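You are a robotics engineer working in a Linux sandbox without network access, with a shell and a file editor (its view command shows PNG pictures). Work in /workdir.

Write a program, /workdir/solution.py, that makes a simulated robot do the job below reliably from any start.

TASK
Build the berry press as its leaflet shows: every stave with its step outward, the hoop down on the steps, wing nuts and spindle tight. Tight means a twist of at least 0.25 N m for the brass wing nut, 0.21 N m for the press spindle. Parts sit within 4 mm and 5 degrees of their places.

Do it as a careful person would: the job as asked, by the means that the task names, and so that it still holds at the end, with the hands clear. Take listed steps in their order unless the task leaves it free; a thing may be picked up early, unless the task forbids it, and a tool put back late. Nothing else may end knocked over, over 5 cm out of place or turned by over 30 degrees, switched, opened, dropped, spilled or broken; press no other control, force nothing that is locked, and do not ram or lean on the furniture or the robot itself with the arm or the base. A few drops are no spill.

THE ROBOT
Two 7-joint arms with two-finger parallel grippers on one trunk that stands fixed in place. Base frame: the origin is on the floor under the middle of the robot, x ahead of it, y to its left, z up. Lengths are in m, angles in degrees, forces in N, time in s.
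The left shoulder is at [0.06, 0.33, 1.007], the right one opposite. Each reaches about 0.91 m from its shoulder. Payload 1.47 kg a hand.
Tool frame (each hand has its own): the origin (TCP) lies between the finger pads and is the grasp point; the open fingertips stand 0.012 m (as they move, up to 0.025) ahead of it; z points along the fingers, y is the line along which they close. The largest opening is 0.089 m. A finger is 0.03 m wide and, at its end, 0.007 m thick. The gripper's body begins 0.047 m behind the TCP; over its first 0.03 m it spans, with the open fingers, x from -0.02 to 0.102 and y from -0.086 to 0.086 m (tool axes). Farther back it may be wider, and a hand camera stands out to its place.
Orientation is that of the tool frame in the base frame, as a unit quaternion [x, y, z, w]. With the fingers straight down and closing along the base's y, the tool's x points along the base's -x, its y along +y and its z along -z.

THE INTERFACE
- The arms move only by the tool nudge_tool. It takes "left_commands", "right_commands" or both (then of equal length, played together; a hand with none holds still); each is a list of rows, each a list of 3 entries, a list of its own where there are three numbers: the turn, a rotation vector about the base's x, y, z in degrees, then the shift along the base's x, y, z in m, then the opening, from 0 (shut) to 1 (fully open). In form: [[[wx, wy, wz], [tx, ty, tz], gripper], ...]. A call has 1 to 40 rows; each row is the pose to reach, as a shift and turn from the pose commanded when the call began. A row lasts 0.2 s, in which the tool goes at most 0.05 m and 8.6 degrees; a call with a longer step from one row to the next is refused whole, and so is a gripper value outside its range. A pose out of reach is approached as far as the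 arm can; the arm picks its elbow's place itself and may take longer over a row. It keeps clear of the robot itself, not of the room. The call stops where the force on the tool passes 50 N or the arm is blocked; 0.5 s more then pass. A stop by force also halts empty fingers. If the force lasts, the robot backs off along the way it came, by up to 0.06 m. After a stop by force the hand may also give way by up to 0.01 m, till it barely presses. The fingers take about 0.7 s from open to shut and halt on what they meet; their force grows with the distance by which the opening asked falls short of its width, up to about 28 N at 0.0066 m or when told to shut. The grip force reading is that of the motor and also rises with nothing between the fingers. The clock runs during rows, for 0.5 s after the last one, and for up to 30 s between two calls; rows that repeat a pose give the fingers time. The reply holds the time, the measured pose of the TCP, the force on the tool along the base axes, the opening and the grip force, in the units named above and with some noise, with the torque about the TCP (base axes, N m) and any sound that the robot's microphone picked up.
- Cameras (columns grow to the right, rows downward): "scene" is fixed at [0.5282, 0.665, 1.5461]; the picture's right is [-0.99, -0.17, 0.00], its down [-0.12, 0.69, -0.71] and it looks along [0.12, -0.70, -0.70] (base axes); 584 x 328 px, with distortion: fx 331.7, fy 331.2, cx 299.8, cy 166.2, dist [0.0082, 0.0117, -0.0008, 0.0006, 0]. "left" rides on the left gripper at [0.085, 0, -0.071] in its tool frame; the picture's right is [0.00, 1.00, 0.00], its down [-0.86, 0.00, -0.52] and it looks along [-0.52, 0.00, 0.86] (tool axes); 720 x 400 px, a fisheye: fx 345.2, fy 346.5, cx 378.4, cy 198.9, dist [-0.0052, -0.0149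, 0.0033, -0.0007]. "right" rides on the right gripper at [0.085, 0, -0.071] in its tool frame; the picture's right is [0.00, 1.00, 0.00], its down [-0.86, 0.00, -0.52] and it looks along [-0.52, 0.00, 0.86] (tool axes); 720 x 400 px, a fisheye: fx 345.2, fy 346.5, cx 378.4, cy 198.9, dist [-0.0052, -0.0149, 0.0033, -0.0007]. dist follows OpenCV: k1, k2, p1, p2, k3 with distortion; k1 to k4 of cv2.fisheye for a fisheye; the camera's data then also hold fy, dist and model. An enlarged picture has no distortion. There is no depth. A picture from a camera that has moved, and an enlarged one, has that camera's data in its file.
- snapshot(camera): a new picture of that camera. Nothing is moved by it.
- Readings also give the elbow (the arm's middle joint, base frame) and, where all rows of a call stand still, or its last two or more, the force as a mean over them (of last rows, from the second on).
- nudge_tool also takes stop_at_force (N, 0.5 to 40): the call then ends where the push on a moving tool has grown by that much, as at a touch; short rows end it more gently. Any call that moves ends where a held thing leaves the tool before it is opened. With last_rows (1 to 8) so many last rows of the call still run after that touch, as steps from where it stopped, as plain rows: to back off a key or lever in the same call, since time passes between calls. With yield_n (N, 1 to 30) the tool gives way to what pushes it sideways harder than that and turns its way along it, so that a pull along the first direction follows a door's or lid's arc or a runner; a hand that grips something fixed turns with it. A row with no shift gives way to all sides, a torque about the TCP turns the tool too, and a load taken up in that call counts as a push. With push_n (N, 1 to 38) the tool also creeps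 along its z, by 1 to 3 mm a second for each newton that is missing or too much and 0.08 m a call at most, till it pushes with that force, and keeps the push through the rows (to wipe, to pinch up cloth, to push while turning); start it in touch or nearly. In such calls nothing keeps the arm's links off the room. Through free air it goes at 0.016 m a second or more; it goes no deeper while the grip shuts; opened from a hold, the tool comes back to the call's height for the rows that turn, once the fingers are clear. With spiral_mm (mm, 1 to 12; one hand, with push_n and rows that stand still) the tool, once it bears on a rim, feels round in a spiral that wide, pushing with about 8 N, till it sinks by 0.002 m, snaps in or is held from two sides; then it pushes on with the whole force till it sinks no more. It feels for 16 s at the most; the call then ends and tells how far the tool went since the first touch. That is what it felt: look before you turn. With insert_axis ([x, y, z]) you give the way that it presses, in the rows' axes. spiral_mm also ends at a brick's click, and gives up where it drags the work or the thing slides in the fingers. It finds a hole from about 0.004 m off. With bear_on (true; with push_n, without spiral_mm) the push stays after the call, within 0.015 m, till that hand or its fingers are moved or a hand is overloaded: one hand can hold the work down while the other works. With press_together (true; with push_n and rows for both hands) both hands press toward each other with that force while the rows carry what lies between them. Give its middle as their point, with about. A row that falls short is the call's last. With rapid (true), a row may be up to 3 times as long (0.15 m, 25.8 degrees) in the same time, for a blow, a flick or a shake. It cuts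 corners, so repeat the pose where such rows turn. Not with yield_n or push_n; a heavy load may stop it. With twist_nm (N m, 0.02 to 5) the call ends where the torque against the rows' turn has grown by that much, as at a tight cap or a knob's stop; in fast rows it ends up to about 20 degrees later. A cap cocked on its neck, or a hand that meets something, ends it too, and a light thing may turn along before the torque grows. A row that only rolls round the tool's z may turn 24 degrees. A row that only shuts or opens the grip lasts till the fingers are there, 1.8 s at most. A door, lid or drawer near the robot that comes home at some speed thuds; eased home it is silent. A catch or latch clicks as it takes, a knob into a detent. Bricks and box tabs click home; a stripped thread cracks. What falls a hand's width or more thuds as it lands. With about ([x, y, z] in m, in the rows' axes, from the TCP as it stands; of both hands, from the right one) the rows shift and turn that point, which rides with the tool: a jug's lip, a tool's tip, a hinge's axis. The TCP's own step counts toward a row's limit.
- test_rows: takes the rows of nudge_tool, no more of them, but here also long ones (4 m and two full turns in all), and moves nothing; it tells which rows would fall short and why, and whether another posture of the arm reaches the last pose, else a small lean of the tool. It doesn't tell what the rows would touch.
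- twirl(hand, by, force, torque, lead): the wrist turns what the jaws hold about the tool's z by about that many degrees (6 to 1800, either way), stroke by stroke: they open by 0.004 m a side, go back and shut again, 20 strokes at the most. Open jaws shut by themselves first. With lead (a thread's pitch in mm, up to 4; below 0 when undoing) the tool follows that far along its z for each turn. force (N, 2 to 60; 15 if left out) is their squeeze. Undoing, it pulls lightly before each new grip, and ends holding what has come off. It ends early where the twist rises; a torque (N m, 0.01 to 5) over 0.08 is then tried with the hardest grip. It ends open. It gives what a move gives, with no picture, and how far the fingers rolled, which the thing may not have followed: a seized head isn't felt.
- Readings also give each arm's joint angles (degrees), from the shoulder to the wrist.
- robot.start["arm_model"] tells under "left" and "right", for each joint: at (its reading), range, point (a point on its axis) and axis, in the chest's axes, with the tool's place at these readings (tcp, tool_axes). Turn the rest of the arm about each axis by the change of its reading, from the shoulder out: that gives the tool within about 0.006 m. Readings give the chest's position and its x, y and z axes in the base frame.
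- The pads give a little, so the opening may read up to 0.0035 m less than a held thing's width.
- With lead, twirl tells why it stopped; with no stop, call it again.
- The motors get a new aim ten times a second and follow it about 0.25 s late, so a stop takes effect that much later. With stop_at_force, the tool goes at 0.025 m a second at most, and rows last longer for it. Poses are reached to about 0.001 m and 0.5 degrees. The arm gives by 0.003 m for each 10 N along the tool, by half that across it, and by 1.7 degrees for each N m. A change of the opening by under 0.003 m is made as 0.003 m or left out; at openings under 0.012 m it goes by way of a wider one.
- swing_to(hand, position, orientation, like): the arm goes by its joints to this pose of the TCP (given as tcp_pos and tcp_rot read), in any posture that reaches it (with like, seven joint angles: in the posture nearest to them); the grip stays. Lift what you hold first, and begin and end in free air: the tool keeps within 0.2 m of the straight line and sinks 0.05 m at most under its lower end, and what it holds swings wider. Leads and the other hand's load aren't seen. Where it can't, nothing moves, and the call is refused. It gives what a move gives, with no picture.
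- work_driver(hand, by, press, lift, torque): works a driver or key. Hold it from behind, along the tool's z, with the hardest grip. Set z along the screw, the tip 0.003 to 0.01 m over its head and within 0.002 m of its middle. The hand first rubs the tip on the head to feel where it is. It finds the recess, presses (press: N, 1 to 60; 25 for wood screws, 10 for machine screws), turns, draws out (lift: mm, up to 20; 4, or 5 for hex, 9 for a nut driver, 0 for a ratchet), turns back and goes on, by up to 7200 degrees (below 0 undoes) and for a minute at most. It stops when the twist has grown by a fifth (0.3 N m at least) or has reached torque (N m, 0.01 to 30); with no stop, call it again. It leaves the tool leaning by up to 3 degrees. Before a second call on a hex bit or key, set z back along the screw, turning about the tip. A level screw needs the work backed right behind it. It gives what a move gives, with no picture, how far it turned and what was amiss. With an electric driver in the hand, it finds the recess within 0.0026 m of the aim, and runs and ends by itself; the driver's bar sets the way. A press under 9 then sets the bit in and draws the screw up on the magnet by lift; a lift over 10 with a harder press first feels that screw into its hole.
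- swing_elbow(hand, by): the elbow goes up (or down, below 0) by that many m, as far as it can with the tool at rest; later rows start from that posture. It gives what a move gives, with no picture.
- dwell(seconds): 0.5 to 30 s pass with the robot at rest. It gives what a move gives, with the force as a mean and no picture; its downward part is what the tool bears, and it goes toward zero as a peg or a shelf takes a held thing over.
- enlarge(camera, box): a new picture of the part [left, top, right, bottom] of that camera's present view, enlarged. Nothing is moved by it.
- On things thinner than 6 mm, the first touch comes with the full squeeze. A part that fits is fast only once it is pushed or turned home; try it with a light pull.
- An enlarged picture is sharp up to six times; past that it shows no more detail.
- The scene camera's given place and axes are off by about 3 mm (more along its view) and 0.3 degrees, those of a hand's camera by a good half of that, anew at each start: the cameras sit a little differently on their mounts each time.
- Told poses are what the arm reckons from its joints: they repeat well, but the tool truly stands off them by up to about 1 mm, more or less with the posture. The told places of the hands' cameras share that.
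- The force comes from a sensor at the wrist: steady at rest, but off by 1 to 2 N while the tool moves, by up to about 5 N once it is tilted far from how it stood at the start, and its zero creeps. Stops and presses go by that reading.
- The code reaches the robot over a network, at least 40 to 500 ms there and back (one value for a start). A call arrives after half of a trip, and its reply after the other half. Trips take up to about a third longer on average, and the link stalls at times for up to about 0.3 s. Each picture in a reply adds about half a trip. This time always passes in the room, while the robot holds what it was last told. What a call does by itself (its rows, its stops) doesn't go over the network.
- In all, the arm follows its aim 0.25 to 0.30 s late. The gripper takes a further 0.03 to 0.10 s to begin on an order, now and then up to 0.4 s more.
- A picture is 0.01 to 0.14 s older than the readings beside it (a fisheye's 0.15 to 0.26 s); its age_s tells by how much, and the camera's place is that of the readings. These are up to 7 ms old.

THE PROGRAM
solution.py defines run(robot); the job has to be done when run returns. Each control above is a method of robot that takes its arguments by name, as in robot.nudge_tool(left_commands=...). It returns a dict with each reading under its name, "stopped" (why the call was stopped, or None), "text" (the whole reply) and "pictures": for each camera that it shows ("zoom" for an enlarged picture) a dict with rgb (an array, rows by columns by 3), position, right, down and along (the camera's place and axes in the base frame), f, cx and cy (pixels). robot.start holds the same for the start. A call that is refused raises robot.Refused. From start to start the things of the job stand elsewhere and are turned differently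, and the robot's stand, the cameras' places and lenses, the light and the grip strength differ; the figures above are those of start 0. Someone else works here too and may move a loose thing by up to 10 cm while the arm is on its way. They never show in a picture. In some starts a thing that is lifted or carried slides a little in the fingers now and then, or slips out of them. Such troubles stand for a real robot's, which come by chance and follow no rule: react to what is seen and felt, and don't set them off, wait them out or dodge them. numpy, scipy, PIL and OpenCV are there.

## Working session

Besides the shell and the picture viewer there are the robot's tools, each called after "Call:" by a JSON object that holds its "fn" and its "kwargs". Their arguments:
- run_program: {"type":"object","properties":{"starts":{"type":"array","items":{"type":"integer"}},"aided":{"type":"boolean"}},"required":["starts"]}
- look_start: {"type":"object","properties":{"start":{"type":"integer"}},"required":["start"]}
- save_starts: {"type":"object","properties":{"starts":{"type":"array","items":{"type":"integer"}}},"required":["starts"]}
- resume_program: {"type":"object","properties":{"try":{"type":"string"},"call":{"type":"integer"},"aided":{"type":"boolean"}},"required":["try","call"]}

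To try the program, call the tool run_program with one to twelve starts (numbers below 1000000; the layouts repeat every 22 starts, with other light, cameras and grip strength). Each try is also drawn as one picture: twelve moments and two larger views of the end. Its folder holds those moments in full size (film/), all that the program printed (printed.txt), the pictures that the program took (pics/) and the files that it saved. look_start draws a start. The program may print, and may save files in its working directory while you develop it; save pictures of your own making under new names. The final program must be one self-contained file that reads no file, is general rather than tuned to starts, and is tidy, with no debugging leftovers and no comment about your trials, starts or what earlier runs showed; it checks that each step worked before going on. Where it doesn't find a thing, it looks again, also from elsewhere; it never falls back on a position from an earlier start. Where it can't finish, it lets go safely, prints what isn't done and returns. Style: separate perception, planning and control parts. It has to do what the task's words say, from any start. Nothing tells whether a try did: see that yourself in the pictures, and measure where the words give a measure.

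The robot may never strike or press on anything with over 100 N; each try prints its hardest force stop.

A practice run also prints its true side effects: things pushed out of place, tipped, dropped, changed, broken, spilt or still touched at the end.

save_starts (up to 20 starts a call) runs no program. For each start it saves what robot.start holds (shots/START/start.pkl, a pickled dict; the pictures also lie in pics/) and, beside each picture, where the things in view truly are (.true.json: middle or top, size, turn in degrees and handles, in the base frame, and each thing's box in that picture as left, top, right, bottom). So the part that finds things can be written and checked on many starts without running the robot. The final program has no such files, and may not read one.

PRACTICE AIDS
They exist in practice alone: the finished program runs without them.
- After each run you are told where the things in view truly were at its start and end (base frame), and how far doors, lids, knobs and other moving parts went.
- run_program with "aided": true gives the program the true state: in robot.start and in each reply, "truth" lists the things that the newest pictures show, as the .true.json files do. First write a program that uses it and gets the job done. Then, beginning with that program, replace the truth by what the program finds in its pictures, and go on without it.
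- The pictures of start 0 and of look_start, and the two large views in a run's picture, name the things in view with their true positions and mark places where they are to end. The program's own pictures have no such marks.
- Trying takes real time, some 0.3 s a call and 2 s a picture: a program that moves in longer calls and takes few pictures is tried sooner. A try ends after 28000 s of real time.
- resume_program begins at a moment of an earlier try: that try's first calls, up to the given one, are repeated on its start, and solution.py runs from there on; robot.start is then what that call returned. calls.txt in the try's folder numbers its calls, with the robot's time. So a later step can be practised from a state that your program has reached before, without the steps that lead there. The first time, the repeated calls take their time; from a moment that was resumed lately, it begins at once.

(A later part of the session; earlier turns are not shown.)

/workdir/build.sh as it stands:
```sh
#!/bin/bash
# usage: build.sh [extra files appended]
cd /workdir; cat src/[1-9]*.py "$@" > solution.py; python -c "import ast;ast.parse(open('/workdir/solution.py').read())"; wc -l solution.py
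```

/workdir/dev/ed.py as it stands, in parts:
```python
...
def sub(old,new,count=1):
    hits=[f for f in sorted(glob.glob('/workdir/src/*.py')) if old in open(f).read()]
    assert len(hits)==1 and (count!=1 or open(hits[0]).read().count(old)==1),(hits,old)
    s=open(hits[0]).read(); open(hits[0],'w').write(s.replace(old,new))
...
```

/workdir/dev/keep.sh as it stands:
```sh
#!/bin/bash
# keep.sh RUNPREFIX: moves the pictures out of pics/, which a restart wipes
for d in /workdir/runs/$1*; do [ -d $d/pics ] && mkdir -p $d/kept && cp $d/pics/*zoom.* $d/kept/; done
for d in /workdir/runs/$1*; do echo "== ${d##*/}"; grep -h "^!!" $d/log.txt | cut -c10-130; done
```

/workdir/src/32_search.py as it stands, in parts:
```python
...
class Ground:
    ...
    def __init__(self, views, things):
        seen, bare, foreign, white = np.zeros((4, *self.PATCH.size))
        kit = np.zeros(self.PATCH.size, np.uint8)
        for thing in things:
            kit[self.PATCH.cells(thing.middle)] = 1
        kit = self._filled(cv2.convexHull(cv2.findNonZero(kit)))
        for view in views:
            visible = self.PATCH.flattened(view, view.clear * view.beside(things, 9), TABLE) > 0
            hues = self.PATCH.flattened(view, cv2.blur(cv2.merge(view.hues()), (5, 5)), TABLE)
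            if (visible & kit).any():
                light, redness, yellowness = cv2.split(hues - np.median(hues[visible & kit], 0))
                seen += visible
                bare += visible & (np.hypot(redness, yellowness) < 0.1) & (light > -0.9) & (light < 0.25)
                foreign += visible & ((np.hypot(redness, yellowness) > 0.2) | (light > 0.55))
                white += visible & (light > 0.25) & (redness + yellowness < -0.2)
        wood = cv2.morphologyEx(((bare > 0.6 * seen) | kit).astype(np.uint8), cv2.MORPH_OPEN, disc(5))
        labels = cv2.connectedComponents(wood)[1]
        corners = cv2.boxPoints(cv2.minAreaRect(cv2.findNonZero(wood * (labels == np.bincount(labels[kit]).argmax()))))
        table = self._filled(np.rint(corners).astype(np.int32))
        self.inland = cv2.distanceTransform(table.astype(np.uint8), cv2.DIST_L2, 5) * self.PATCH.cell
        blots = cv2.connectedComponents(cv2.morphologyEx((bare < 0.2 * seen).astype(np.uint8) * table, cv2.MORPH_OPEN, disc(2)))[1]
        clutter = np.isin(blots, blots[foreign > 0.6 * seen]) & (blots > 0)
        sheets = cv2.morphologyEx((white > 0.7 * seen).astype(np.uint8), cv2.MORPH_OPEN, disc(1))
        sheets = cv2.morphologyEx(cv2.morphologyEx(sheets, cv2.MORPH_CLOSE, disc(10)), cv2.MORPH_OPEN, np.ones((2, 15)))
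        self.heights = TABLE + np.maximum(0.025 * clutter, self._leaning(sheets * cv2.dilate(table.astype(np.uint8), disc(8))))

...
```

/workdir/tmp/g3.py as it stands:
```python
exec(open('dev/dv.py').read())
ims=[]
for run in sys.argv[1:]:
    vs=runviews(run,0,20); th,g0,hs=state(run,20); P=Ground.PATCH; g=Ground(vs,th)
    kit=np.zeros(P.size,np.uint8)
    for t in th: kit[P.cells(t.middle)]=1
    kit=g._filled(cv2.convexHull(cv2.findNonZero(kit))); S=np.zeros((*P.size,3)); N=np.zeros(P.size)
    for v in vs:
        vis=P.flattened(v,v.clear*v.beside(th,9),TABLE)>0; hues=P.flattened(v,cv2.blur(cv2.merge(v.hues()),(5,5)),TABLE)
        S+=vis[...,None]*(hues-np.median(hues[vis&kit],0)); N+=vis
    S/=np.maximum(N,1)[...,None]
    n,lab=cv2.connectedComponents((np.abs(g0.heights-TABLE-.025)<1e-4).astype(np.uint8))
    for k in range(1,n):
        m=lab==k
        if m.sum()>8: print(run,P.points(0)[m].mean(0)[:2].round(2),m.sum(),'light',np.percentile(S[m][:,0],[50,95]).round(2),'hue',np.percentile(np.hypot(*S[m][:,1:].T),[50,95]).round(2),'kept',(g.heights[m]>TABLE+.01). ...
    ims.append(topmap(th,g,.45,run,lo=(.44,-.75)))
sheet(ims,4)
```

```bash
cd /workdir && export OMP_NUM_THREADS=1 && cat dev/ed.py && python - <<'E'
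exec(open('dev/ed.py').read())
sub("""        clutter = np.isin(blots, blots[foreign > 0.6 * seen]) & (blots > 0)
""","""        large = np.bincount(blots.ravel())[blots] * self.PATCH.cell ** 2 > 0.015
        clutter = (np.isin(blots, blots[foreign > 0.6 * seen]) | large) & (blots > 0)
""")
E
python tmp/g3.py 026_start86 026_start110 | tail -12; ./build.sh dev/trace.py
```

```text
import glob
def sub(old,new,count=1):
    hits=[f for f in sorted(glob.glob('/workdir/src/*.py')) if old in open(f).read()]
    assert len(hits)==1 and (count!=1 or open(hits[0]).read().count(old)==1),(hits,old)
    s=open(hits[0]).read(); open(hits[0],'w').write(s.replace(old,new))
def between(a,b,new):
    hits=[f for f in sorted(glob.glob('/workdir/src/*.py')) if a in open(f).read()]
    assert len(hits)==1,(hits,a)
    s=open(hits[0]).read(); assert s.count(a)==1,a; i=s.index(a); j=s.index(b,i+1) if b else len(s); open(hits[0],'w').write(s[:i]+new+s[j:])
026_start86 [0.52 0.06] 56 light [0.31 0.33] hue [0.05 0.06] kept 0.0
026_start86 [0.52 0.11] 17 light [0.29 0.31] hue [0.05 0.05] kept 0.0
026_start86 [ 0.7  -0.66] 3924 light [0.41 0.45] hue [0.07 0.08] kept 1.0
026_start86 [ 0.61 -0.44] 158 light [0.29 0.37] hue [0.4  0.45] kept 1.0
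026_start86 [ 0.72 -0.43] 138 light [0.63 0.73] hue [0.31 0.62] kept 1.0
026_start86 [0.93 0.16] 449 light [0.55 0.72] hue [0.26 0.29] kept 1.0
026_start86 [ 0.96 -0.62] 233 light [0.68 0.71] hue [0.28 0.28] kept 1.0
026_start110 [ 0.67 -0.7 ] 1571 light [0.43 0.47] hue [0.07 0.08] kept 1.0
026_start110 [ 0.61 -0.54] 172 light [0.25 0.36] hue [0.42 0.46] kept 1.0
026_start110 [ 0.72 -0.53] 160 light [0.59 0.66] hue [0.3  0.57] kept 1.0
026_start110 [0.91 0.03] 451 light [0.47 0.6 ] hue [0.28 0.3 ] kept 1.0
026_start110 [ 0.96 -0.68] 148 light [0.6  0.66] hue [0.33 0.33] kept 1.0
2275 solution.py
```

Call:
{"fn": "run_program", "kwargs": {"starts": [132,108,89,90,91,99,104,125,154], "aided": true}}

```text
start 132: the program ran to its end; ended at 1258 s after 572 calls; force stops 0; side effects: none; picture: runs/027_start132/film.png
truly, at the start (base frame, m): berry press pan middle [0.757, -0.015, 0.825], turned -93.0 degrees; oak stave middle [0.563, 0.325, 0.8], turned 1.0 degrees; oak stave middle [0.563, 0.277, 0.8], turned 1.0 degrees; oak stave middle [0.564, 0.229, 0.8], turned 1.0 degrees; oak stave middle [0.619, 0.326, 0.8], turned 1.0 degrees; oak stave middle [0.619, 0.278, 0.8], turned 1.0 degrees; oak stave middle [0.62, 0.23, 0.8], turned 1.0 degrees; oak stave middle [0.536, -0.177, 0.8], turned -180.0 degrees; oak stave middle [0.536, -0.225, 0.8], turned -180.0 degrees; oak stave middle [0.536, -0.273, 0.8], turned -180.0 degrees; oak stave middle [0.592, -0.177, 0.8], turned -180.0 degrees; oak stave middle [0.592, -0.225, 0.8], turned -180.0 degrees; oak stave middle [0.592, -0.273, 0.8], turned -180.0 degrees; steel hoop middle [0.772, 0.246, 0.748], turned -24.0 degrees; round pressing plate middle [0.739, -0.238, 0.766], turned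 -9.0 degrees; oak cross beam middle [0.566, 0.034, 0.754], turned -73.0 degrees
truly, at the end (base frame, m): berry press pan middle [0.594, -0.05, 0.825], turned -57.0 degrees; oak stave middle [0.668, -0.024, 0.808], turned -72.0 degrees; oak stave middle [0.55, 0.001, 0.808], turned 48.0 degrees; oak stave middle [0.616, 0.023, 0.808], turned -12.0 degrees; oak stave middle [0.534, -0.031, 0.808], turned 78.0 degrees; oak stave middle [0.58, 0.021, 0.808], turned 18.0 degrees; oak stave middle [0.648, 0.006, 0.808], turned -42.0 degrees; oak stave middle [0.67, -0.059, 0.808], turned -102.0 degrees; oak stave middle [0.623, -0.111, 0.808], turned -162.0 degrees; oak stave middle [0.556, -0.097, 0.808], turned 138.0 degrees; oak stave middle [0.536, -0.067, 0.808], turned 108.0 degrees; oak stave middle [0.653, -0.091, 0.808], turned -132.0 degrees; oak stave middle [0.588, -0.113, 0.808], turned 168.0 degrees; steel hoop middle [0.603, -0.044, 0.847], turned -49.0 degrees; round pressing plate middle [0.603, -0.046, 0.782], turned -41.0 degrees; oak cross beam middle [0.602, -0.046, 0.884], turned -57.0 degrees

start 108: the program ran to its end; ended at 1346 s after 555 calls; force stops 0; side effects: none; picture: runs/027_start108/film.png
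truly, at the start (base frame, m): berry press pan middle [0.775, 0.095, 0.825], turned -87.0 degrees; oak stave middle [0.567, 0.382, 0.8], turned -7.0 degrees; oak stave middle [0.561, 0.335, 0.8], turned -7.0 degrees; oak stave middle [0.555, 0.287, 0.8], turned -7.0 degrees; oak stave middle [0.623, 0.375, 0.8], turned -7.0 degrees; oak stave middle [0.616, 0.327, 0.8], turned -7.0 degrees; oak stave middle [0.61, 0.28, 0.8], turned -7.0 degrees; oak stave middle [0.551, -0.098, 0.8], turned -179.0 degrees; oak stave middle [0.551, -0.146, 0.8], turned -179.0 degrees; oak stave middle [0.552, -0.194, 0.8], turned -179.0 degrees; oak stave middle [0.607, -0.098, 0.8], turned -179.0 degrees; oak stave middle [0.607, -0.146, 0.8], turned -179.0 degrees; oak stave middle [0.608, -0.194, 0.8], turned -179.0 degrees; steel hoop middle [0.769, 0.372, 0.748], turned -169.0 degrees; round pressing plate middle [0.815, -0.151, 0.766], turned 38.0 degrees; oak cross beam middle [0.594, 0.073, 0.754], turned -79.0 degrees
truly, at the end (base frame, m): berry press pan middle [0.595, 0.037, 0.825], turned -64.0 degrees; oak stave middle [0.671, 0.055, 0.808], turned -79.0 degrees; oak stave middle [0.557, 0.093, 0.808], turned 41.0 degrees; oak stave middle [0.625, 0.107, 0.808], turned -19.0 degrees; oak stave middle [0.538, 0.064, 0.808], turned 71.0 degrees; oak stave middle [0.59, 0.109, 0.808], turned 11.0 degrees; oak stave middle [0.655, 0.087, 0.808], turned -49.0 degrees; oak stave middle [0.669, 0.019, 0.808], turned -109.0 degrees; oak stave middle [0.617, -0.026, 0.808], turned -169.0 degrees; oak stave middle [0.551, -0.004, 0.808], turned 131.0 degrees; oak stave middle [0.535, 0.028, 0.808], turned 101.0 degrees; oak stave middle [0.649, -0.011, 0.808], turned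 -139.0 degrees; oak stave middle [0.581, -0.024, 0.808], turned 161.0 degrees; steel hoop middle [0.603, 0.041, 0.847], turned -176.0 degrees; round pressing plate middle [0.603, 0.041, 0.782], turned 11.0 degrees; oak cross beam middle [0.603, 0.041, 0.884], turned -64.0 degrees

start 89: the program ran to its end; ended at 1534 s after 591 calls; force stops 0; side effects: none; picture: runs/027_start89/film.png
truly, at the start (base frame, m): berry press pan middle [0.768, -0.016, 0.825], turned -91.0 degrees; oak stave middle [0.575, 0.337, 0.8], turned 0.0 degrees; oak stave middle [0.575, 0.289, 0.8], turned 0.0 degrees; oak stave middle [0.575, 0.241, 0.8], turned 0.0 degrees; oak stave middle [0.631, 0.337, 0.8], turned 0.0 degrees; oak stave middle [0.631, 0.289, 0.8], turned 0.0 degrees; oak stave middle [0.631, 0.241, 0.8], turned 0.0 degrees; oak stave middle [0.543, -0.179, 0.8], turned -179.0 degrees; oak stave middle [0.544, -0.227, 0.8], turned -179.0 degrees; oak stave middle [0.544, -0.275, 0.8], turned -179.0 degrees; oak stave middle [0.599, -0.178, 0.8], turned -179.0 degrees; oak stave middle [0.6, -0.226, 0.8], turned -179.0 degrees; oak stave middle [0.6, -0.274, 0.8], turned -179.0 degrees; steel hoop middle [0.777, 0.239, 0.748], turned -109.0 degrees; round pressing plate middle [0.725, -0.229, 0.766], turned 177.0 degrees; oak cross beam middle [0.591, 0.036, 0.754], turned -81.0 degrees
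truly, at the end (base frame, m): berry press pan middle [0.596, -0.049, 0.825], turned -56.0 degrees; oak stave middle [0.669, -0.021, 0.808], turned -70.0 degrees; oak stave middle [0.551, 0.001, 0.809], turned 49.0 degrees; oak stave middle [0.616, 0.024, 0.808], turned -11.0 degrees; oak stave middle [0.536, -0.031, 0.808], turned 79.0 degrees; oak stave middle [0.581, 0.021, 0.809], turned 20.0 degrees; oak stave middle [0.649, 0.008, 0.808], turned -41.0 degrees; oak stave middle [0.672, -0.057, 0.809], turned -101.0 degrees; oak stave middle [0.627, -0.109, 0.808], turned -161.0 degrees; oak stave middle [0.559, -0.097, 0.808], turned 139.0 degrees; oak stave middle [0.539, -0.067, 0.808], turned 109.0 degrees; oak stave middle [0.656, -0.089, 0.808], turned -130.0 degrees; oak stave middle [0.591, -0.112, 0.808], turned 169.0 degrees; steel hoop middle [0.605, -0.045, 0.847], turned -129.0 degrees; round pressing plate middle [0.603, -0.045, 0.782], turned -146.0 degrees; oak cross beam middle [0.604, -0.043, 0.884], turned -56.0 degrees

start 90: the program ran to its end; ended at 1287 s after 564 calls; force stops 0; side effects: none; picture: runs/027_start90/film.png
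truly, at the start (base frame, m): berry press pan middle [0.736, 0.065, 0.825], turned -89.0 degrees; oak stave middle [0.591, 0.374, 0.8], turned -11.0 degrees; oak stave middle [0.581, 0.327, 0.8], turned -11.0 degrees; oak stave middle [0.572, 0.28, 0.8], turned -11.0 degrees; oak stave middle [0.646, 0.363, 0.8], turned -11.0 degrees; oak stave middle [0.636, 0.316, 0.8], turned -11.0 degrees; oak stave middle [0.627, 0.269, 0.8], turned -11.0 degrees; oak stave middle [0.562, -0.137, 0.8], turned -180.0 degrees; oak stave middle [0.562, -0.185, 0.8], turned -180.0 degrees; oak stave middle [0.562, -0.233, 0.8], turned -180.0 degrees; oak stave middle [0.618, -0.137, 0.8], turned -180.0 degrees; oak stave middle [0.618, -0.185, 0.8], turned -180.0 degrees; oak stave middle [0.618, -0.233, 0.8], turned -180.0 degrees; steel hoop middle [0.784, 0.323, 0.748], turned 77.0 degrees; round pressing plate middle [0.768, -0.144, 0.766], turned -93.0 degrees; oak cross beam middle [0.557, 0.086, 0.754], turned -76.0 degrees
truly, at the end (base frame, m): berry press pan middle [0.595, 0.036, 0.825], turned -59.0 degrees; oak stave middle [0.67, 0.06, 0.808], turned -74.0 degrees; oak stave middle [0.553, 0.089, 0.808], turned 46.0 degrees; oak stave middle [0.62, 0.108, 0.808], turned -14.0 degrees; oak stave middle [0.536, 0.057, 0.808], turned 76.0 degrees; oak stave middle [0.584, 0.108, 0.808], turned 16.0 degrees; oak stave middle [0.651, 0.091, 0.808], turned -43.0 degrees; oak stave middle [0.67, 0.024, 0.808], turned -104.0 degrees; oak stave middle [0.622, -0.026, 0.808], turned -164.0 degrees; oak stave middle [0.555, -0.009, 0.808], turned 136.0 degrees; oak stave middle [0.537, 0.022, 0.808], turned 106.0 degrees; oak stave middle [0.653, -0.007, 0.808], turned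 -134.0 degrees; oak stave middle [0.587, -0.026, 0.808], turned 166.0 degrees; steel hoop middle [0.603, 0.041, 0.847], turned 70.0 degrees; round pressing plate middle [0.604, 0.042, 0.782], turned -49.0 degrees; oak cross beam middle [0.604, 0.041, 0.884], turned -59.0 degrees

start 91: the program ran to its end; ended at 1335 s after 564 calls; force stops 0; side effects: none; picture: runs/027_start91/film.png
truly, at the start (base frame, m): berry press pan middle [0.765, 0.054, 0.825], turned -94.0 degrees; oak stave middle [0.58, 0.371, 0.8], turned 11.0 degrees; oak stave middle [0.589, 0.324, 0.8], turned 11.0 degrees; oak stave middle [0.598, 0.277, 0.8], turned 11.0 degrees; oak stave middle [0.636, 0.381, 0.8], turned 11.0 degrees; oak stave middle [0.644, 0.334, 0.8], turned 11.0 degrees; oak stave middle [0.653, 0.287, 0.8], turned 11.0 degrees; oak stave middle [0.564, -0.124, 0.8], turned -176.0 degrees; oak stave middle [0.567, -0.172, 0.8], turned -176.0 degrees; oak stave middle [0.571, -0.219, 0.8], turned -176.0 degrees; oak stave middle [0.62, -0.12, 0.8], turned -176.0 degrees; oak stave middle [0.623, -0.168, 0.8], turned -176.0 degrees; oak stave middle [0.626, -0.216, 0.8], turned -176.0 degrees; steel hoop middle [0.784, 0.314, 0.748], turned -87.0 degrees; round pressing plate middle [0.833, -0.173, 0.766], turned 88.0 degrees; oak cross beam middle [0.547, 0.092, 0.754], turned -81.0 degrees
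truly, at the end (base frame, m): berry press pan middle [0.595, 0.015, 0.825], turned -59.0 degrees; oak stave middle [0.553, 0.068, 0.808], turned 46.0 degrees; oak stave middle [0.584, 0.087, 0.808], turned 17.0 degrees; oak stave middle [0.651, 0.07, 0.808], turned -44.0 degrees; oak stave middle [0.669, 0.04, 0.808], turned -74.0 degrees; oak stave middle [0.536, 0.036, 0.808], turned 76.0 degrees; oak stave middle [0.619, 0.087, 0.808], turned -14.0 degrees; oak stave middle [0.67, 0.003, 0.808], turned -104.0 degrees; oak stave middle [0.623, -0.046, 0.808], turned -164.0 degrees; oak stave middle [0.555, -0.03, 0.808], turned 136.0 degrees; oak stave middle [0.537, 0.0, 0.808], turned 106.0 degrees; oak stave middle [0.653, -0.028, 0.808], turned -134.0 degrees; oak stave middle [0.587, -0.047, 0.808], turned 166.0 degrees; steel hoop middle [0.602, 0.019, 0.847], turned -53.0 degrees; round pressing plate middle [0.604, 0.02, 0.782], turned 66.0 degrees; oak cross beam middle [0.603, 0.021, 0.884], turned -59.0 degrees

start 99: the program ran to its end; ended at 1348 s after 556 calls; force stops 0; side effects: none; picture: runs/027_start99/film.png
truly, at the start (base frame, m): berry press pan middle [0.751, 0.102, 0.825], turned -91.0 degrees; oak stave middle [0.561, 0.401, 0.8], turned -12.0 degrees; oak stave middle [0.551, 0.354, 0.8], turned -12.0 degrees; oak stave middle [0.541, 0.307, 0.8], turned -12.0 degrees; oak stave middle [0.616, 0.39, 0.8], turned -12.0 degrees; oak stave middle [0.606, 0.343, 0.8], turned -12.0 degrees; oak stave middle [0.596, 0.296, 0.8], turned -12.0 degrees; oak stave middle [0.549, -0.088, 0.8], turned 173.0 degrees; oak stave middle [0.543, -0.136, 0.8], turned 173.0 degrees; oak stave middle [0.537, -0.183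, 0.8], turned 173.0 degrees; oak stave middle [0.604, -0.095, 0.8], turned 173.0 degrees; oak stave middle [0.598, -0.143, 0.8], turned 173.0 degrees; oak stave middle [0.592, -0.19, 0.8], turned 173.0 degrees; steel hoop middle [0.783, 0.356, 0.748], turned 61.0 degrees; round pressing plate middle [0.729, -0.157, 0.766], turned -7.0 degrees; oak cross beam middle [0.568, 0.085, 0.754], turned -85.0 degrees
truly, at the end (base frame, m): berry press pan middle [0.598, 0.044, 0.825], turned -66.0 degrees; oak stave middle [0.675, 0.059, 0.808], turned -81.0 degrees; oak stave middle [0.563, 0.102, 0.808], turned 39.0 degrees; oak stave middle [0.631, 0.113, 0.808], turned -21.0 degrees; oak stave middle [0.541, 0.073, 0.808], turned 69.0 degrees; oak stave middle [0.595, 0.117, 0.808], turned 9.0 degrees; oak stave middle [0.66, 0.092, 0.808], turned -51.0 degrees; oak stave middle [0.671, 0.023, 0.808], turned -111.0 degrees; oak stave middle [0.617, -0.02, 0.808], turned -172.0 degrees; oak stave middle [0.553, 0.004, 0.808], turned 129.0 degrees; oak stave middle [0.538, 0.037, 0.808], turned 99.0 degrees; oak stave middle [0.65, -0.005, 0.808], turned -141.0 degrees; oak stave middle [0.582, -0.017, 0.808], turned 159.0 degrees; steel hoop middle [0.607, 0.048, 0.847], turned 4.0 degrees; round pressing plate middle [0.607, 0.048, 0.782], turned 50.0 degrees; oak cross beam middle [0.607, 0.048, 0.884], turned -66.0 degrees

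start 104: the program ran to its end; ended at 1220 s after 534 calls; force stops 0; side effects: none; picture: runs/027_start104/film.png
truly, at the start (base frame, m): berry press pan middle [0.752, -0.051, 0.825], turned 8.0 degrees; oak stave middle [0.562, 0.239, 0.8], turned -5.0 degrees; oak stave middle [0.558, 0.192, 0.8], turned -5.0 degrees; oak stave middle [0.553, 0.144, 0.8], turned -5.0 degrees; oak stave middle [0.618, 0.234, 0.8], turned -5.0 degrees; oak stave middle [0.614, 0.186, 0.8], turned -5.0 degrees; oak stave middle [0.609, 0.139, 0.8], turned -5.0 degrees; oak stave middle [0.558, -0.226, 0.8], turned -174.0 degrees; oak stave middle [0.563, -0.274, 0.8], turned -174.0 degrees; oak stave middle [0.569, -0.321, 0.8], turned -174.0 degrees; oak stave middle [0.613, -0.22, 0.8], turned -174.0 degrees; oak stave middle [0.619, -0.268, 0.8], turned -174.0 degrees; oak stave middle [0.624, -0.315, 0.8], turned -174.0 degrees; steel hoop middle [0.838, 0.233, 0.748], turned 173.0 degrees; round pressing plate middle [0.751, -0.266, 0.766], turned -84.0 degrees; oak cross beam middle [0.544, -0.047, 0.754], turned -91.0 degrees
truly, at the end (base frame, m): berry press pan middle [0.6, -0.093, 0.825], turned -41.0 degrees; oak stave middle [0.676, -0.082, 0.808], turned -87.0 degrees; oak stave middle [0.545, -0.055, 0.808], turned 64.0 degrees; oak stave middle [0.602, -0.017, 0.808], turned 4.0 degrees; oak stave middle [0.665, -0.048, 0.808], turned -57.0 degrees; oak stave middle [0.568, -0.028, 0.808], turned 34.0 degrees; oak stave middle [0.637, -0.024, 0.808], turned -26.0 degrees; oak stave middle [0.549, -0.124, 0.808], turned 123.0 degrees; oak stave middle [0.645, -0.144, 0.808], turned -146.0 degrees; oak stave middle [0.576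, -0.148, 0.808], turned 154.0 degrees; oak stave middle [0.538, -0.09, 0.808], turned 94.0 degrees; oak stave middle [0.669, -0.117, 0.808], turned -117.0 degrees; oak stave middle [0.611, -0.155, 0.808], turned -176.0 degrees; steel hoop middle [0.606, -0.086, 0.847], turned 161.0 degrees; round pressing plate middle [0.606, -0.086, 0.782], turned -3.0 degrees; oak cross beam middle [0.607, -0.086, 0.884], turned -42.0 degrees

start 125: the program ran to its end; ended at 1131 s after 545 calls; force stops 0; side effects: none; picture: runs/027_start125/film.png
truly, at the start (base frame, m): berry press pan middle [0.73, 0.0, 0.825], turned -90.0 degrees; oak stave middle [0.562, 0.283, 0.8], turned 0.0 degrees; oak stave middle [0.562, 0.235, 0.8], turned 0.0 degrees; oak stave middle [0.562, 0.187, 0.8], turned 0.0 degrees; oak stave middle [0.618, 0.283, 0.8], turned 0.0 degrees; oak stave middle [0.618, 0.235, 0.8], turned 0.0 degrees; oak stave middle [0.618, 0.187, 0.8], turned 0.0 degrees; oak stave middle [0.562, -0.187, 0.8], turned -180.0 degrees; oak stave middle [0.562, -0.235, 0.8], turned -180.0 degrees; oak stave middle [0.562, -0.283, 0.8], turned -180.0 degrees; oak stave middle [0.618, -0.187, 0.8], turned -180.0 degrees; oak stave middle [0.618, -0.235, 0.8], turned -180.0 degrees; oak stave middle [0.618, -0.283, 0.8], turned -180.0 degrees; steel hoop middle [0.765, 0.245, 0.748], turned -90.0 degrees; round pressing plate middle [0.795, -0.225, 0.766], turned 137.0 degrees; oak cross beam middle [0.56, 0.0, 0.754], turned -90.0 degrees
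truly, at the end (base frame, m): berry press pan middle [0.6, -0.052, 0.825], turned -53.0 degrees; oak stave middle [0.672, -0.021, 0.808], turned -68.0 degrees; oak stave middle [0.553, -0.004, 0.808], turned 52.0 degrees; oak stave middle [0.618, 0.022, 0.808], turned -8.0 degrees; oak stave middle [0.539, -0.036, 0.808], turned 82.0 degrees; oak stave middle [0.582, 0.018, 0.808], turned 22.0 degrees; oak stave middle [0.651, 0.008, 0.808], turned -38.0 degrees; oak stave middle [0.677, -0.057, 0.808], turned -98.0 degrees; oak stave middle [0.633, -0.111, 0.808], turned -158.0 degrees; oak stave middle [0.565, -0.101, 0.808], turned 142.0 degrees; oak stave middle [0.543, -0.072, 0.808], turned 112.0 degrees; oak stave middle [0.662, -0.09, 0.808], turned -128.0 degrees; oak stave middle [0.597, -0.115, 0.808], turned 172.0 degrees; steel hoop middle [0.608, -0.047, 0.847], turned -110.0 degrees; round pressing plate middle [0.609, -0.047, 0.782], turned 22.0 degrees; oak cross beam middle [0.608, -0.046, 0.884], turned -54.0 degrees

start 154: the program ran to its end; ended at 1183 s after 540 calls; force stops 0; side effects: none; picture: runs/027_start154/film.png
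truly, at the start (base frame, m): berry press pan middle [0.757, -0.015, 0.825], turned -93.0 degrees; oak stave middle [0.563, 0.325, 0.8], turned 1.0 degrees; oak stave middle [0.563, 0.277, 0.8], turned 1.0 degrees; oak stave middle [0.564, 0.229, 0.8], turned 1.0 degrees; oak stave middle [0.619, 0.326, 0.8], turned 1.0 degrees; oak stave middle [0.619, 0.278, 0.8], turned 1.0 degrees; oak stave middle [0.62, 0.23, 0.8], turned 1.0 degrees; oak stave middle [0.536, -0.177, 0.8], turned -180.0 degrees; oak stave middle [0.536, -0.225, 0.8], turned -180.0 degrees; oak stave middle [0.536, -0.273, 0.8], turned -180.0 degrees; oak stave middle [0.592, -0.177, 0.8], turned -180.0 degrees; oak stave middle [0.592, -0.225, 0.8], turned -180.0 degrees; oak stave middle [0.592, -0.273, 0.8], turned -180.0 degrees; steel hoop middle [0.772, 0.246, 0.748], turned -24.0 degrees; round pressing plate middle [0.739, -0.238, 0.766], turned -9.0 degrees; oak cross beam middle [0.566, 0.034, 0.754], turned -73.0 degrees
truly, at the end (base frame, m): berry press pan middle [0.602, -0.049, 0.825], turned -58.0 degrees; oak stave middle [0.676, -0.024, 0.808], turned -73.0 degrees; oak stave middle [0.559, 0.003, 0.808], turned 47.0 degrees; oak stave middle [0.625, 0.023, 0.808], turned -13.0 degrees; oak stave middle [0.542, -0.029, 0.808], turned 77.0 degrees; oak stave middle [0.589, 0.022, 0.808], turned 17.0 degrees; oak stave middle [0.657, 0.007, 0.808], turned -43.0 degrees; oak stave middle [0.678, -0.06, 0.808], turned -103.0 degrees; oak stave middle [0.631, -0.11, 0.808], turned -163.0 degrees; oak stave middle [0.563, -0.095, 0.808], turned 137.0 degrees; oak stave middle [0.544, -0.065, 0.808], turned 108.0 degrees; oak stave middle [0.661, -0.091, 0.808], turned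 -133.0 degrees; oak stave middle [0.595, -0.112, 0.808], turned 167.0 degrees; steel hoop middle [0.61, -0.044, 0.847], turned -46.0 degrees; round pressing plate middle [0.61, -0.046, 0.782], turned -8.0 degrees; oak cross beam middle [0.611, -0.044, 0.884], turned -58.0 degrees
```

```bash
cd /workdir && dev/keep.sh 027
```

```text
== 027_start104
533 The berry press is built.
== 027_start108
254 Setback: the hoop slipped out of the fingers.
554 The berry press is built.
== 027_start125
544 The berry press is built.
== 027_start132
277 Setback: the fingers did not get round the plate.
417 Setback: the fingers did not get round the wing nut.
430 Setback: the fingers did not get round the wing nut.
570 The berry press is built.
== 027_start154
406 Setback: the fingers did not get round the wing nut.
539 The berry press is built.
== 027_start89
469 Setback: the spindle is not where it was.
482 Setback: the fingers did not get round the spindle.
495 Setback: the spindle needs another grasp.
509 Setback: the spindle slipped out of the fingers.
549 Setback: the fingers did not get round the spindle.
590 Stopped, because the spindle is not to be found. Not done: spindle.
== 027_start90
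290 Setback: the tube slipped out of the fingers.
482 Setback: the spindle is not where it was.
563 The berry press is built.
== 027_start91
263 Setback: the hoop slipped out of the fingers.
563 The berry press is built.
== 027_start99
27 Setback: the fingers did not get round the beam.
555 The berry press is built.
```

```bash
cd /workdir && cat dev/lg.sh; dev/lg.sh 027_start89 460 591 | cut -c1-210; grep FOUND runs/027_start89/log.txt; ls runs/027_start89 | grep -E "o(4[6-9]|5)"
```

```text
#!/bin/bash
# lg.sh RUN from to
f=$(ls -d /workdir/runs/$1*|head -1)/log.txt
awk -v a=$2 -v b=${3:-99999} '/^#/{n=substr($1,2)+0} n>=a&&n<=b' $f | grep -v "^#[0-9]* look" | sed "s/ nudge//; s/{'stop_at_force': \([0-9.]*\)}/g\1/; s/the force on the tool changed by as much as w/TOUCH/" | if [ -z "$M" ]; then sed 's/ M [-0-9. ]*w/ w/'; else cat; fi | cut -c1-${W:-165}
#460 t1087 r 1  (667.1 -135.5 919.6 y166.9 t0.3) F -0.2 0.2 1.0 w18.7 j7 -139  
#461 t1088 r 1  (667.0 -135.5 919.6 y163.8 t0.2) F -1.4 -0.2 1.1 w18.7 j7 -136  
#462 t1089 r 1  (667.0 -135.5 919.6 y161.1 t0.1) F 0.6 0.3 0.6 w18.7 j7 -133  
#463 t1091 r 2  (666.9 -135.5 919.7 y160.3 t0.2) F -0.5 0.2 0.9 w56.0 j7 -132  
#464 t1092 r 5  (667.7 -135.2 970.4 y160.3 t0.2) F -0.6 0.2 0.7 w56.0 j7 -133  
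    register pan (603.5 -42.9 740.6 y-55.5 t0.0) moved 1.0 -0.1 0.4 rot 0.0 0.0 -0.1 score 0.87  TRUTH d -0.4 0.7 1.1 dyaw 0.5 tilt 0
    align pan moved 0.9 -1.4 -0.5 rot -0.10 0.04 -0.03 score 0.80
    seated wing nut (666.7 -135.4 891.4 y-174.4 t0.1) moved -0.3 -0.0 -8.1 rot 0.1 0.1 160.5 score 0.82 0.90 0.72 
== SAVE 466 tighten wing nut 2 real 1613 cpu 104
#467 t1105 r 27  (808.6 -418.1 969.8 y-5.0 t18.4) F -0.3 0.4 0.6 w60.0 j7 -7  
#468 t1108 r 8  (815.3 -429.7 842.3 y-12.2 t16.9) F -0.8 0.3 0.3 w60.0 j7 -3  
    refit spindle (830.1 -415.9 762.0 y170.3 t85.5) moved 0.2 -0.7 0.8 rot -10.5 17.1 1.4 score 0.45  
!! PRINT 469 Setback: the spindle is not where it was.
#470 t1113 r 17  (698.0 -327.1 1055.5 y-1.1 t31.2) F -0.6 0.7 0.9 w88.7 j7 2  
#472 t1116 r 10  (818.6 -457.9 1054.6 y-0.8 t31.2) F -0.5 0.6 0.7 w88.7 j7 -13  
    TRACK spindle * (833.3 -414.8 754.2 y174.5 t78.4) moved 3.3 -0.1 1.1 like 0.50 
#474 t1135 r 26  (816.3 -434.6 1055.3 y-161.8 t27.5) F -0.7 0.6 0.9 w60.0 j7 143  
#475 t1139 r 15  (818.1 -431.5 840.4 y167.4 t19.9) F -0.6 0.4 0.5 w60.0 j7 166  
    refit spindle (831.6 -415.5 758.3 y171.7 t81.1) moved -0.5 -0.7 2.7 rot -2.4 2.4 -2.1 score 0.71  
#477 t1141 r 2  (816.7 -431.2 845.7 y164.9 t19.8) F -0.4 0.5 0.6 w40.0 j7 168  
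#478 t1145 r 14 g7 (816.7 -430.8 785.7 y164.9 t19.8) F -0.3 0.6 0.6 w40.0 j7 166  
#479 t1146 r 2  (817.0 -430.1 786.5 y164.9 t19.9) F -0.7 0.7 2.1 w0.0 j7 166  the held thing left the tool; the commanded p
#480 t1148 r 2  (816.8 -429.8 787.0 y164.9 t19.9) F -0.7 1.1 1.9 w3.5 j7 166  
#481 t1150 r 2  (817.2 -430.5 786.1 y164.9 t19.9) F -0.6 0.4 0.6 w39.5 j7 166  
#482 t1153 r 13 g10 (817.5 -430.5 846.8 y164.9 t19.9) F -0.5 0.6 0.4 w39.5 j7 168  
!! PRINT 482 Setback: the fingers did not get round the spindle.
#483 t1166 r 10 g15 (817.3 -430.6 877.0 y164.9 t19.9) F -0.3 0.4 0.5 w88.7 j7 170  
#484 t1167 swing r 0  (824.7 -439.9 962.4 y-156.5 t27.6) F -0.4 1.1 0.5 w88.7 j7 135  
#485 t1169 swing r 0  (819.0 -433.2 1050.0 y-116.0 t37.2) F -0.5 0.8 0.8 w88.7 j7 101  
#486 t1171 swing r 0  (801.6 -412.0 1138.1 y-86.0 t47.7) F -0.5 0.4 0.8 w88.7 j7 67  
#487 t1172 swing r 0  (769.9 -377.8 1224.6 y-61.0 t58.4) F -0.4 1.0 0.8 w88.7 j7 35  
#488 t1174 swing r 0  (721.8 -330.1 1303.9 y0.1 t69.9) F -0.2 0.6 1.2 w88.7 j7 1  
#489 t1176 swing r 0  (618.2 -329.9 1153.6 y0.1 t15.1) F -0.2 0.6 0.9 w88.7 j7 0  
#490 t1179 r 10  (700.1 -327.7 1054.3 y-0.1 t31.0) F -0.5 0.7 0.8 w88.7 j7 0  
#492 t1182 r 10  (820.1 -457.9 1055.9 y-0.1 t31.0) F -0.4 0.6 0.4 w88.7 j7 -14  
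    TRACK spindle * (832.7 -410.7 754.8 y169.4 t81.6) moved 1.0 4.1 -1.0 like 0.59 
#494 t1191 r 27  (828.6 -397.0 837.1 y-96.7 t29.4) F -0.5 0.4 0.2 w60.0 j7 73  
    refit spindle (832.7 -410.4 755.6 y167.9 t81.5) moved -0.7 0.3 0.8 rot -3.5 -19.1 -1.5 score 0.87  
!! PRINT 495 Setback: the spindle needs another grasp.
#496 t1199 r 27  (829.9 -394.9 839.8 y67.6 t21.4) F -0.3 0.5 0.6 w60.0 j7 -76  
#497 t1200 r 5  (829.8 -394.1 840.8 y81.6 t20.7) F -0.3 0.4 0.6 w60.0 j7 -89  
    refit spindle (832.6 -410.5 755.6 y167.6 t80.6) moved -0.1 -0.1 0.4 rot 0.7 -1.4 -0.1 score 0.84  
#499 t1202 r 2  (829.8 -394.1 840.8 y81.6 t20.7) F -0.3 0.6 0.8 w20.8 j7 -89  
#500 t1206 r 14 g7 (829.9 -394.5 780.9 y81.6 t20.7) F -0.4 0.5 0.9 w20.8 j7 -90  
#501 t1207 r 2  (829.9 -394.5 781.1 y81.6 t20.7) F -0.3 0.5 0.8 w13.5 j7 -90  
#502 t1209 r 6  (829.7 -394.4 820.8 y81.6 t20.7) F -0.2 0.7 -1.5 w13.5 j7 -89  
#503 t1218 r 36  (628.8 -110.8 1016.5 y-44.5 t74.6) F -0.9 0.7 -1.7 w13.5 j7 27  
#504 t1220 r 7  (597.4 -65.3 985.7 y-109.5 t83.5) F -1.0 0.8 -1.6 w13.5 j7 40  
    register pan (606.3 -40.5 740.6 y-55.7 t0.0) moved 2.8 2.5 0.1 rot 0.0 0.0 -0.2 score 0.81  TRUTH d 2.4 3.1 1.1 dyaw 0.3 tilt 0
    align pan moved -2.1 -2.9 0.3 rot -0.19 0.17 0.18 score 0.77
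    held spindle (605.4 -40.9 1005.2 y-15.4 t1.5) moved 1.4 1.3 0.2 rot -1.2 0.7 -1.1 score 0.61 0.85 0.49 
#507 t1223 r 2  (598.8 -65.5 986.3 y-103.5 t85.1) F -1.2 0.5 -1.7 w13.5 j7 39  
#508 t1226 r 17 g5 (599.4 -65.1 959.6 y-103.5 t85.1) F -0.8 0.7 -1.6 w13.5 j7 36  TOUCH
#509 t1242 r 3 {'push_n': 8, 'spiral_mm': 4} (588.8 -72.1 914.8 y-99.1 t86.2) F 1.4 1.6 6.5 w0.0 j7 30  
   TEXT the right tool went since the first touch: [-0.0093, -0.0075, -0.0004]
!! PRINT 509 Setback: the spindle slipped out of the fingers.
#510 t1250 r 39  (498.3 -3.3 1045.9 y-26.6 t41.9) F -0.6 0.6 0.7 w88.7 j7 32 e -1.6 -0.9 -4.3 SHORT J -34 -30 70 131 37 22 32 
#511 t1253 r 10  (481.2 11.9 1050.9 y-0.5 t42.8) F -0.6 0.6 0.8 w88.7 j7 30  
#513 t1257 r 10  (587.5 -117.7 1053.5 y-0.2 t35.6) F -0.5 0.6 0.5 w88.7 j7 14  
    TRACK spindle * (832.7 -410.4 755.6 y167.9 t81.5) moved 0.0 0.0 0.0 like 0.00 
#515 t1278 r 13  (499.7 -420.0 1060.0 y-13.0 t37.9) F -0.5 0.9 0.6 w88.7 j7 -39  
#516 t1280 l 10  (654.0 359.9 1055.6 y-0.2 t31.1) F -0.5 0.6 -0.1 w88.7 j7 16  
#518 t1284 l 10  (520.0 270.1 1050.9 y0.1 t40.1) F -0.6 0.6 -0.1 w88.7 j7 48  
#520 t1287 l 10  (653.6 149.3 1054.6 y0.1 t31.4) F -0.7 0.3 -0.3 w88.7 j7 21  
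#522 t1290 l 10  (520.6 50.1 1050.7 y0.1 t40.3) F -0.5 0.5 -0.1 w88.7 j7 72  
#524 t1295 l 15  (499.8 420.5 1059.5 y13.2 t38.4) F -0.4 0.3 -0.2 w88.7 j7 22  
#525 t1298 r 10  (520.6 -439.8 1050.6 y-0.0 t40.0) F -0.3 0.6 1.0 w88.7 j7 -45  
#527 t1301 r 9  (653.4 -360.0 1055.1 y-0.2 t30.9) F -0.6 0.4 0.8 w88.7 j7 -3  
#529 t1304 r 10  (520.1 -219.9 1051.0 y-0.2 t40.2) F -0.3 0.5 1.0 w88.7 j7 -4  
#531 t1307 r 10  (653.9 -120.0 1055.7 y-0.1 t31.0) F -0.5 0.6 1.0 w88.7 j7 13  
    TRACK spindle * (489.6 19.3 853.2 y126.6 t6.9) moved -348.2 405.2 64.8 like 0.46 
#533 t1342 r 14  (500.0 -419.9 1060.1 y-13.0 t38.1) F -0.6 0.3 1.0 w88.7 j7 -42  
#534 t1346 l 18  (487.3 19.2 944.8 y-54.5 t10.0) F -0.6 0.3 -0.2 w60.0 j7 8  TANGLED 142 -30 -96 115 -38 57 8 
#535 t1349 l 10 g15 (487.3 18.6 975.0 y-54.5 t10.1) F -0.6 0.3 -0.3 w60.0 j7 7  TANGLED 140 -28 -93 112 -36 61 7 
#536 t1350 swing l 0  (556.7 66.9 1097.3 y-42.6 t27.8) F -0.4 0.5 -0.4 w60.0 j7 5  
#537 t1352 swing l 0  (602.0 120.1 1197.2 y-33.7 t42.8) F -0.8 0.2 -0.5 w60.0 j7 2  
#538 t1354 swing l 0  (639.5 172.5 1262.0 y-26.3 t54.4) F -0.7 0.3 -0.6 w60.0 j7 2  
#539 t1355 swing l 0  (681.8 235.8 1293.2 y-18.1 t62.8) F -0.6 0.5 -0.3 w60.0 j7 1  
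#540 t1357 swing l 0  (721.4 329.5 1303.5 y0.2 t70.0) F -1.1 0.4 -0.5 w60.0 j7 -0  
#541 t1359 swing l 0  (617.4 330.2 1153.7 y-0.0 t14.9) F -0.7 -0.1 -0.7 w60.0 j7 -0  
#542 t1363 l 18  (487.0 18.9 943.9 y-54.2 t10.1) F -0.4 0.2 -0.4 w60.0 j7 -15  
    refit spindle (489.6 19.2 853.1 y102.0 t6.9) moved -0.4 -0.2 -0.0 rot -0.3 3.7 -24.3 score 0.55  
#544 t1366 l 5  (488.6 19.3 944.4 y-78.6 t10.1) F -0.5 0.3 -0.1 w38.0 j7 -45  
#545 t1369 l 14 g7 (488.9 19.7 884.0 y-78.5 t10.1) F -0.6 0.2 -0.3 w38.0 j7 -44  
#546 t1371 l 2  (489.0 19.6 884.1 y-78.5 t10.1) F -0.7 0.2 -0.4 w0.0 j7 -44  
#547 t1372 l 2  (489.0 19.6 884.1 y-78.5 t10.1) F -0.6 0.2 -0.3 w4.0 j7 -44  
#548 t1374 l 2  (489.0 19.6 884.1 y-78.5 t10.1) F -0.6 0.2 -0.3 w38.0 j7 -44  
#549 t1377 l 13 g10 (488.6 19.4 944.3 y-78.5 t10.1) F -0.2 0.2 -0.4 w38.0 j7 -45  
!! PRINT 549 Setback: the fingers did not get round the spindle.
#550 t1382 l 20  (449.9 -37.8 1049.1 y-0.2 t44.7) F -0.7 0.2 -0.4 w88.7 j7 82  
#552 t1385 l 9  (493.2 92.4 1050.6 y0.1 t41.9) F -0.8 0.2 -0.3 w88.7 j7 57  
    TRACK spindle * (489.6 19.3 853.2 y126.6 t6.9) moved 0.0 0.0 0.0 like 0.08 
#554 t1404 l 13  (654.1 360.1 1054.5 y-0.1 t31.1) F -0.6 0.3 -0.4 w88.7 j7 -6  
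#556 t1407 l 10  (520.3 270.2 1051.1 y-0.1 t40.1) F -0.6 0.1 -0.3 w88.7 j7 20  
#558 t1410 l 10  (654.2 149.7 1054.9 y0.0 t31.1) F -0.6 0.2 -0.3 w88.7 j7 30  
#560 t1414 l 10  (520.7 49.5 1051.0 y0.0 t40.0) F -0.6 0.3 -0.3 w88.7 j7 62  
#562 t1418 l 15  (500.0 420.2 1060.5 y13.2 t38.4) F -0.6 0.2 -0.4 w88.7 j7 -14  
#563 t1421 r 10  (520.4 -439.8 1050.5 y-0.1 t39.9) F -0.7 0.6 1.0 w88.7 j7 -50  
#565 t1424 r 9  (653.8 -360.1 1055.5 y-0.1 t31.2) F -0.5 0.5 0.9 w88.7 j7 -2  
#567 t1427 r 10  (520.4 -219.7 1050.8 y-0.3 t40.1) F -0.4 0.6 0.9 w88.7 j7 -12  
#569 t1430 r 10  (653.6 -120.1 1055.7 y-0.2 t30.9) F -0.6 0.3 1.1 w88.7 j7 5  
    TRACK spindle * (489.6 19.3 853.2 y126.6 t6.9) moved 0.0 0.0 0.0 like 0.30 
#571 t1464 r 14  (500.1 -420.7 1059.8 y-13.0 t38.2) F -0.7 0.4 0.9 w88.7 j7 -43  
#572 t1467 l 10  (573.5 479.9 1052.2 y-0.4 t36.5) F -0.8 0.2 -0.5 w88.7 j7 -16  
#574 t1471 l 12  (713.7 269.4 1055.3 y-0.1 t31.1) F -0.8 0.3 -0.5 w88.7 j7 -3  
#576 t1475 l 13  (449.7 160.3 1049.6 y-0.1 t45.0) F -0.8 0.3 -0.2 w88.7 j7 68  
#578 t1478 l 10  (591.7 20.3 1053.1 y0.4 t35.2) F -0.8 0.3 -0.4 w88.7 j7 52  
#580 t1483 l 16  (499.9 420.2 1059.9 y12.9 t38.4) F -0.8 0.0 -0.5 w88.7 j7 -6  
#581 t1486 r 10  (591.3 -549.6 1053.1 y-0.2 t35.5) F -0.7 0.6 1.3 w88.7 j7 -45  
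#583 t1489 r 10  (713.6 -420.7 1055.3 y-0.0 t31.0) F -0.6 0.7 1.1 w88.7 j7 -3  
#585 t1493 r 13  (449.8 -320.0 1049.9 y0.1 t44.7) F -0.7 0.4 1.1 w88.7 j7 -29  
#587 t1497 r 12  (714.1 -239.7 1055.9 y-0.2 t31.1) F -0.3 0.6 1.1 w88.7 j7 -7  
#589 t1500 r 11  (573.2 -80.1 1051.8 y-0.0 t36.4) F -0.5 0.6 1.1 w88.7 j7 24  
    TRACK spindle * (489.6 19.3 853.2 y126.6 t6.9) moved 0.0 0.0 0.0 like 0.02 
!! PRINT 590 Stopped, because the spindle is not to be found. Not done: spindle.
#591 t1534 r 14  (499.7 -419.9 1060.1 y-13.5 t38.1) F -0.6 0.8 0.8 w88.7 j7 -38  
FOUND [('pan', '(776.2 -16.0 741.8 y-91.3 t0.0)', 0.67), ('hoop', '(776.6 238.0 739.7 y-3.3 t0.0)', 0.76), ('plate', '(724.0 -227.4 740.3 y-5.5 t0.0)', 0.63), ('beam', '(590.8 36.3 740.3 y98.4 t0.0)', 0.75), ('rack', '(570.9 -225.5 740.1 y0.8 t0.0)', 0.71), ('rack', '(603.0 288.8 740.0 y-0.0 t0.0)', 0.83), ('board', '(691.9 -361.7 740.5 y-1.4 t0.0)', 0.78), ('tube', '(732.1 -362.7 750.6 y-8.7 t0.0)', 0.86), ('tube', '(677.5 -361.4 750.5 y9.2 t0.0)', 0.85), ('spindle', '(830.0 -416.0 753.4 y171.4 t81.5)', 0.53), ('wing nut', '(607.2 -403.6 739.3 y160.6 t0.0)', 0.83), ('wing nut', '(685.3 -422.2 739.6 y171.1 t0.0)', 0.81)] staves 0.92 0.85 0.82 0.84 0.84 0.76 0.87 0.89 0.81 0.76 0.83 0.74
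o465_register.jpg
o466_seated.jpg
o469_refit.jpg
o473_track.jpg
o476_refit.jpg
o493_track.jpg
o495_refit.jpg
o498_refit.jpg
o505_register.jpg
o506_held.jpg
o514_track.jpg
o532_track.jpg
o543_refit.jpg
o553_track.jpg
o570_track.jpg
o590_track.jpg
```

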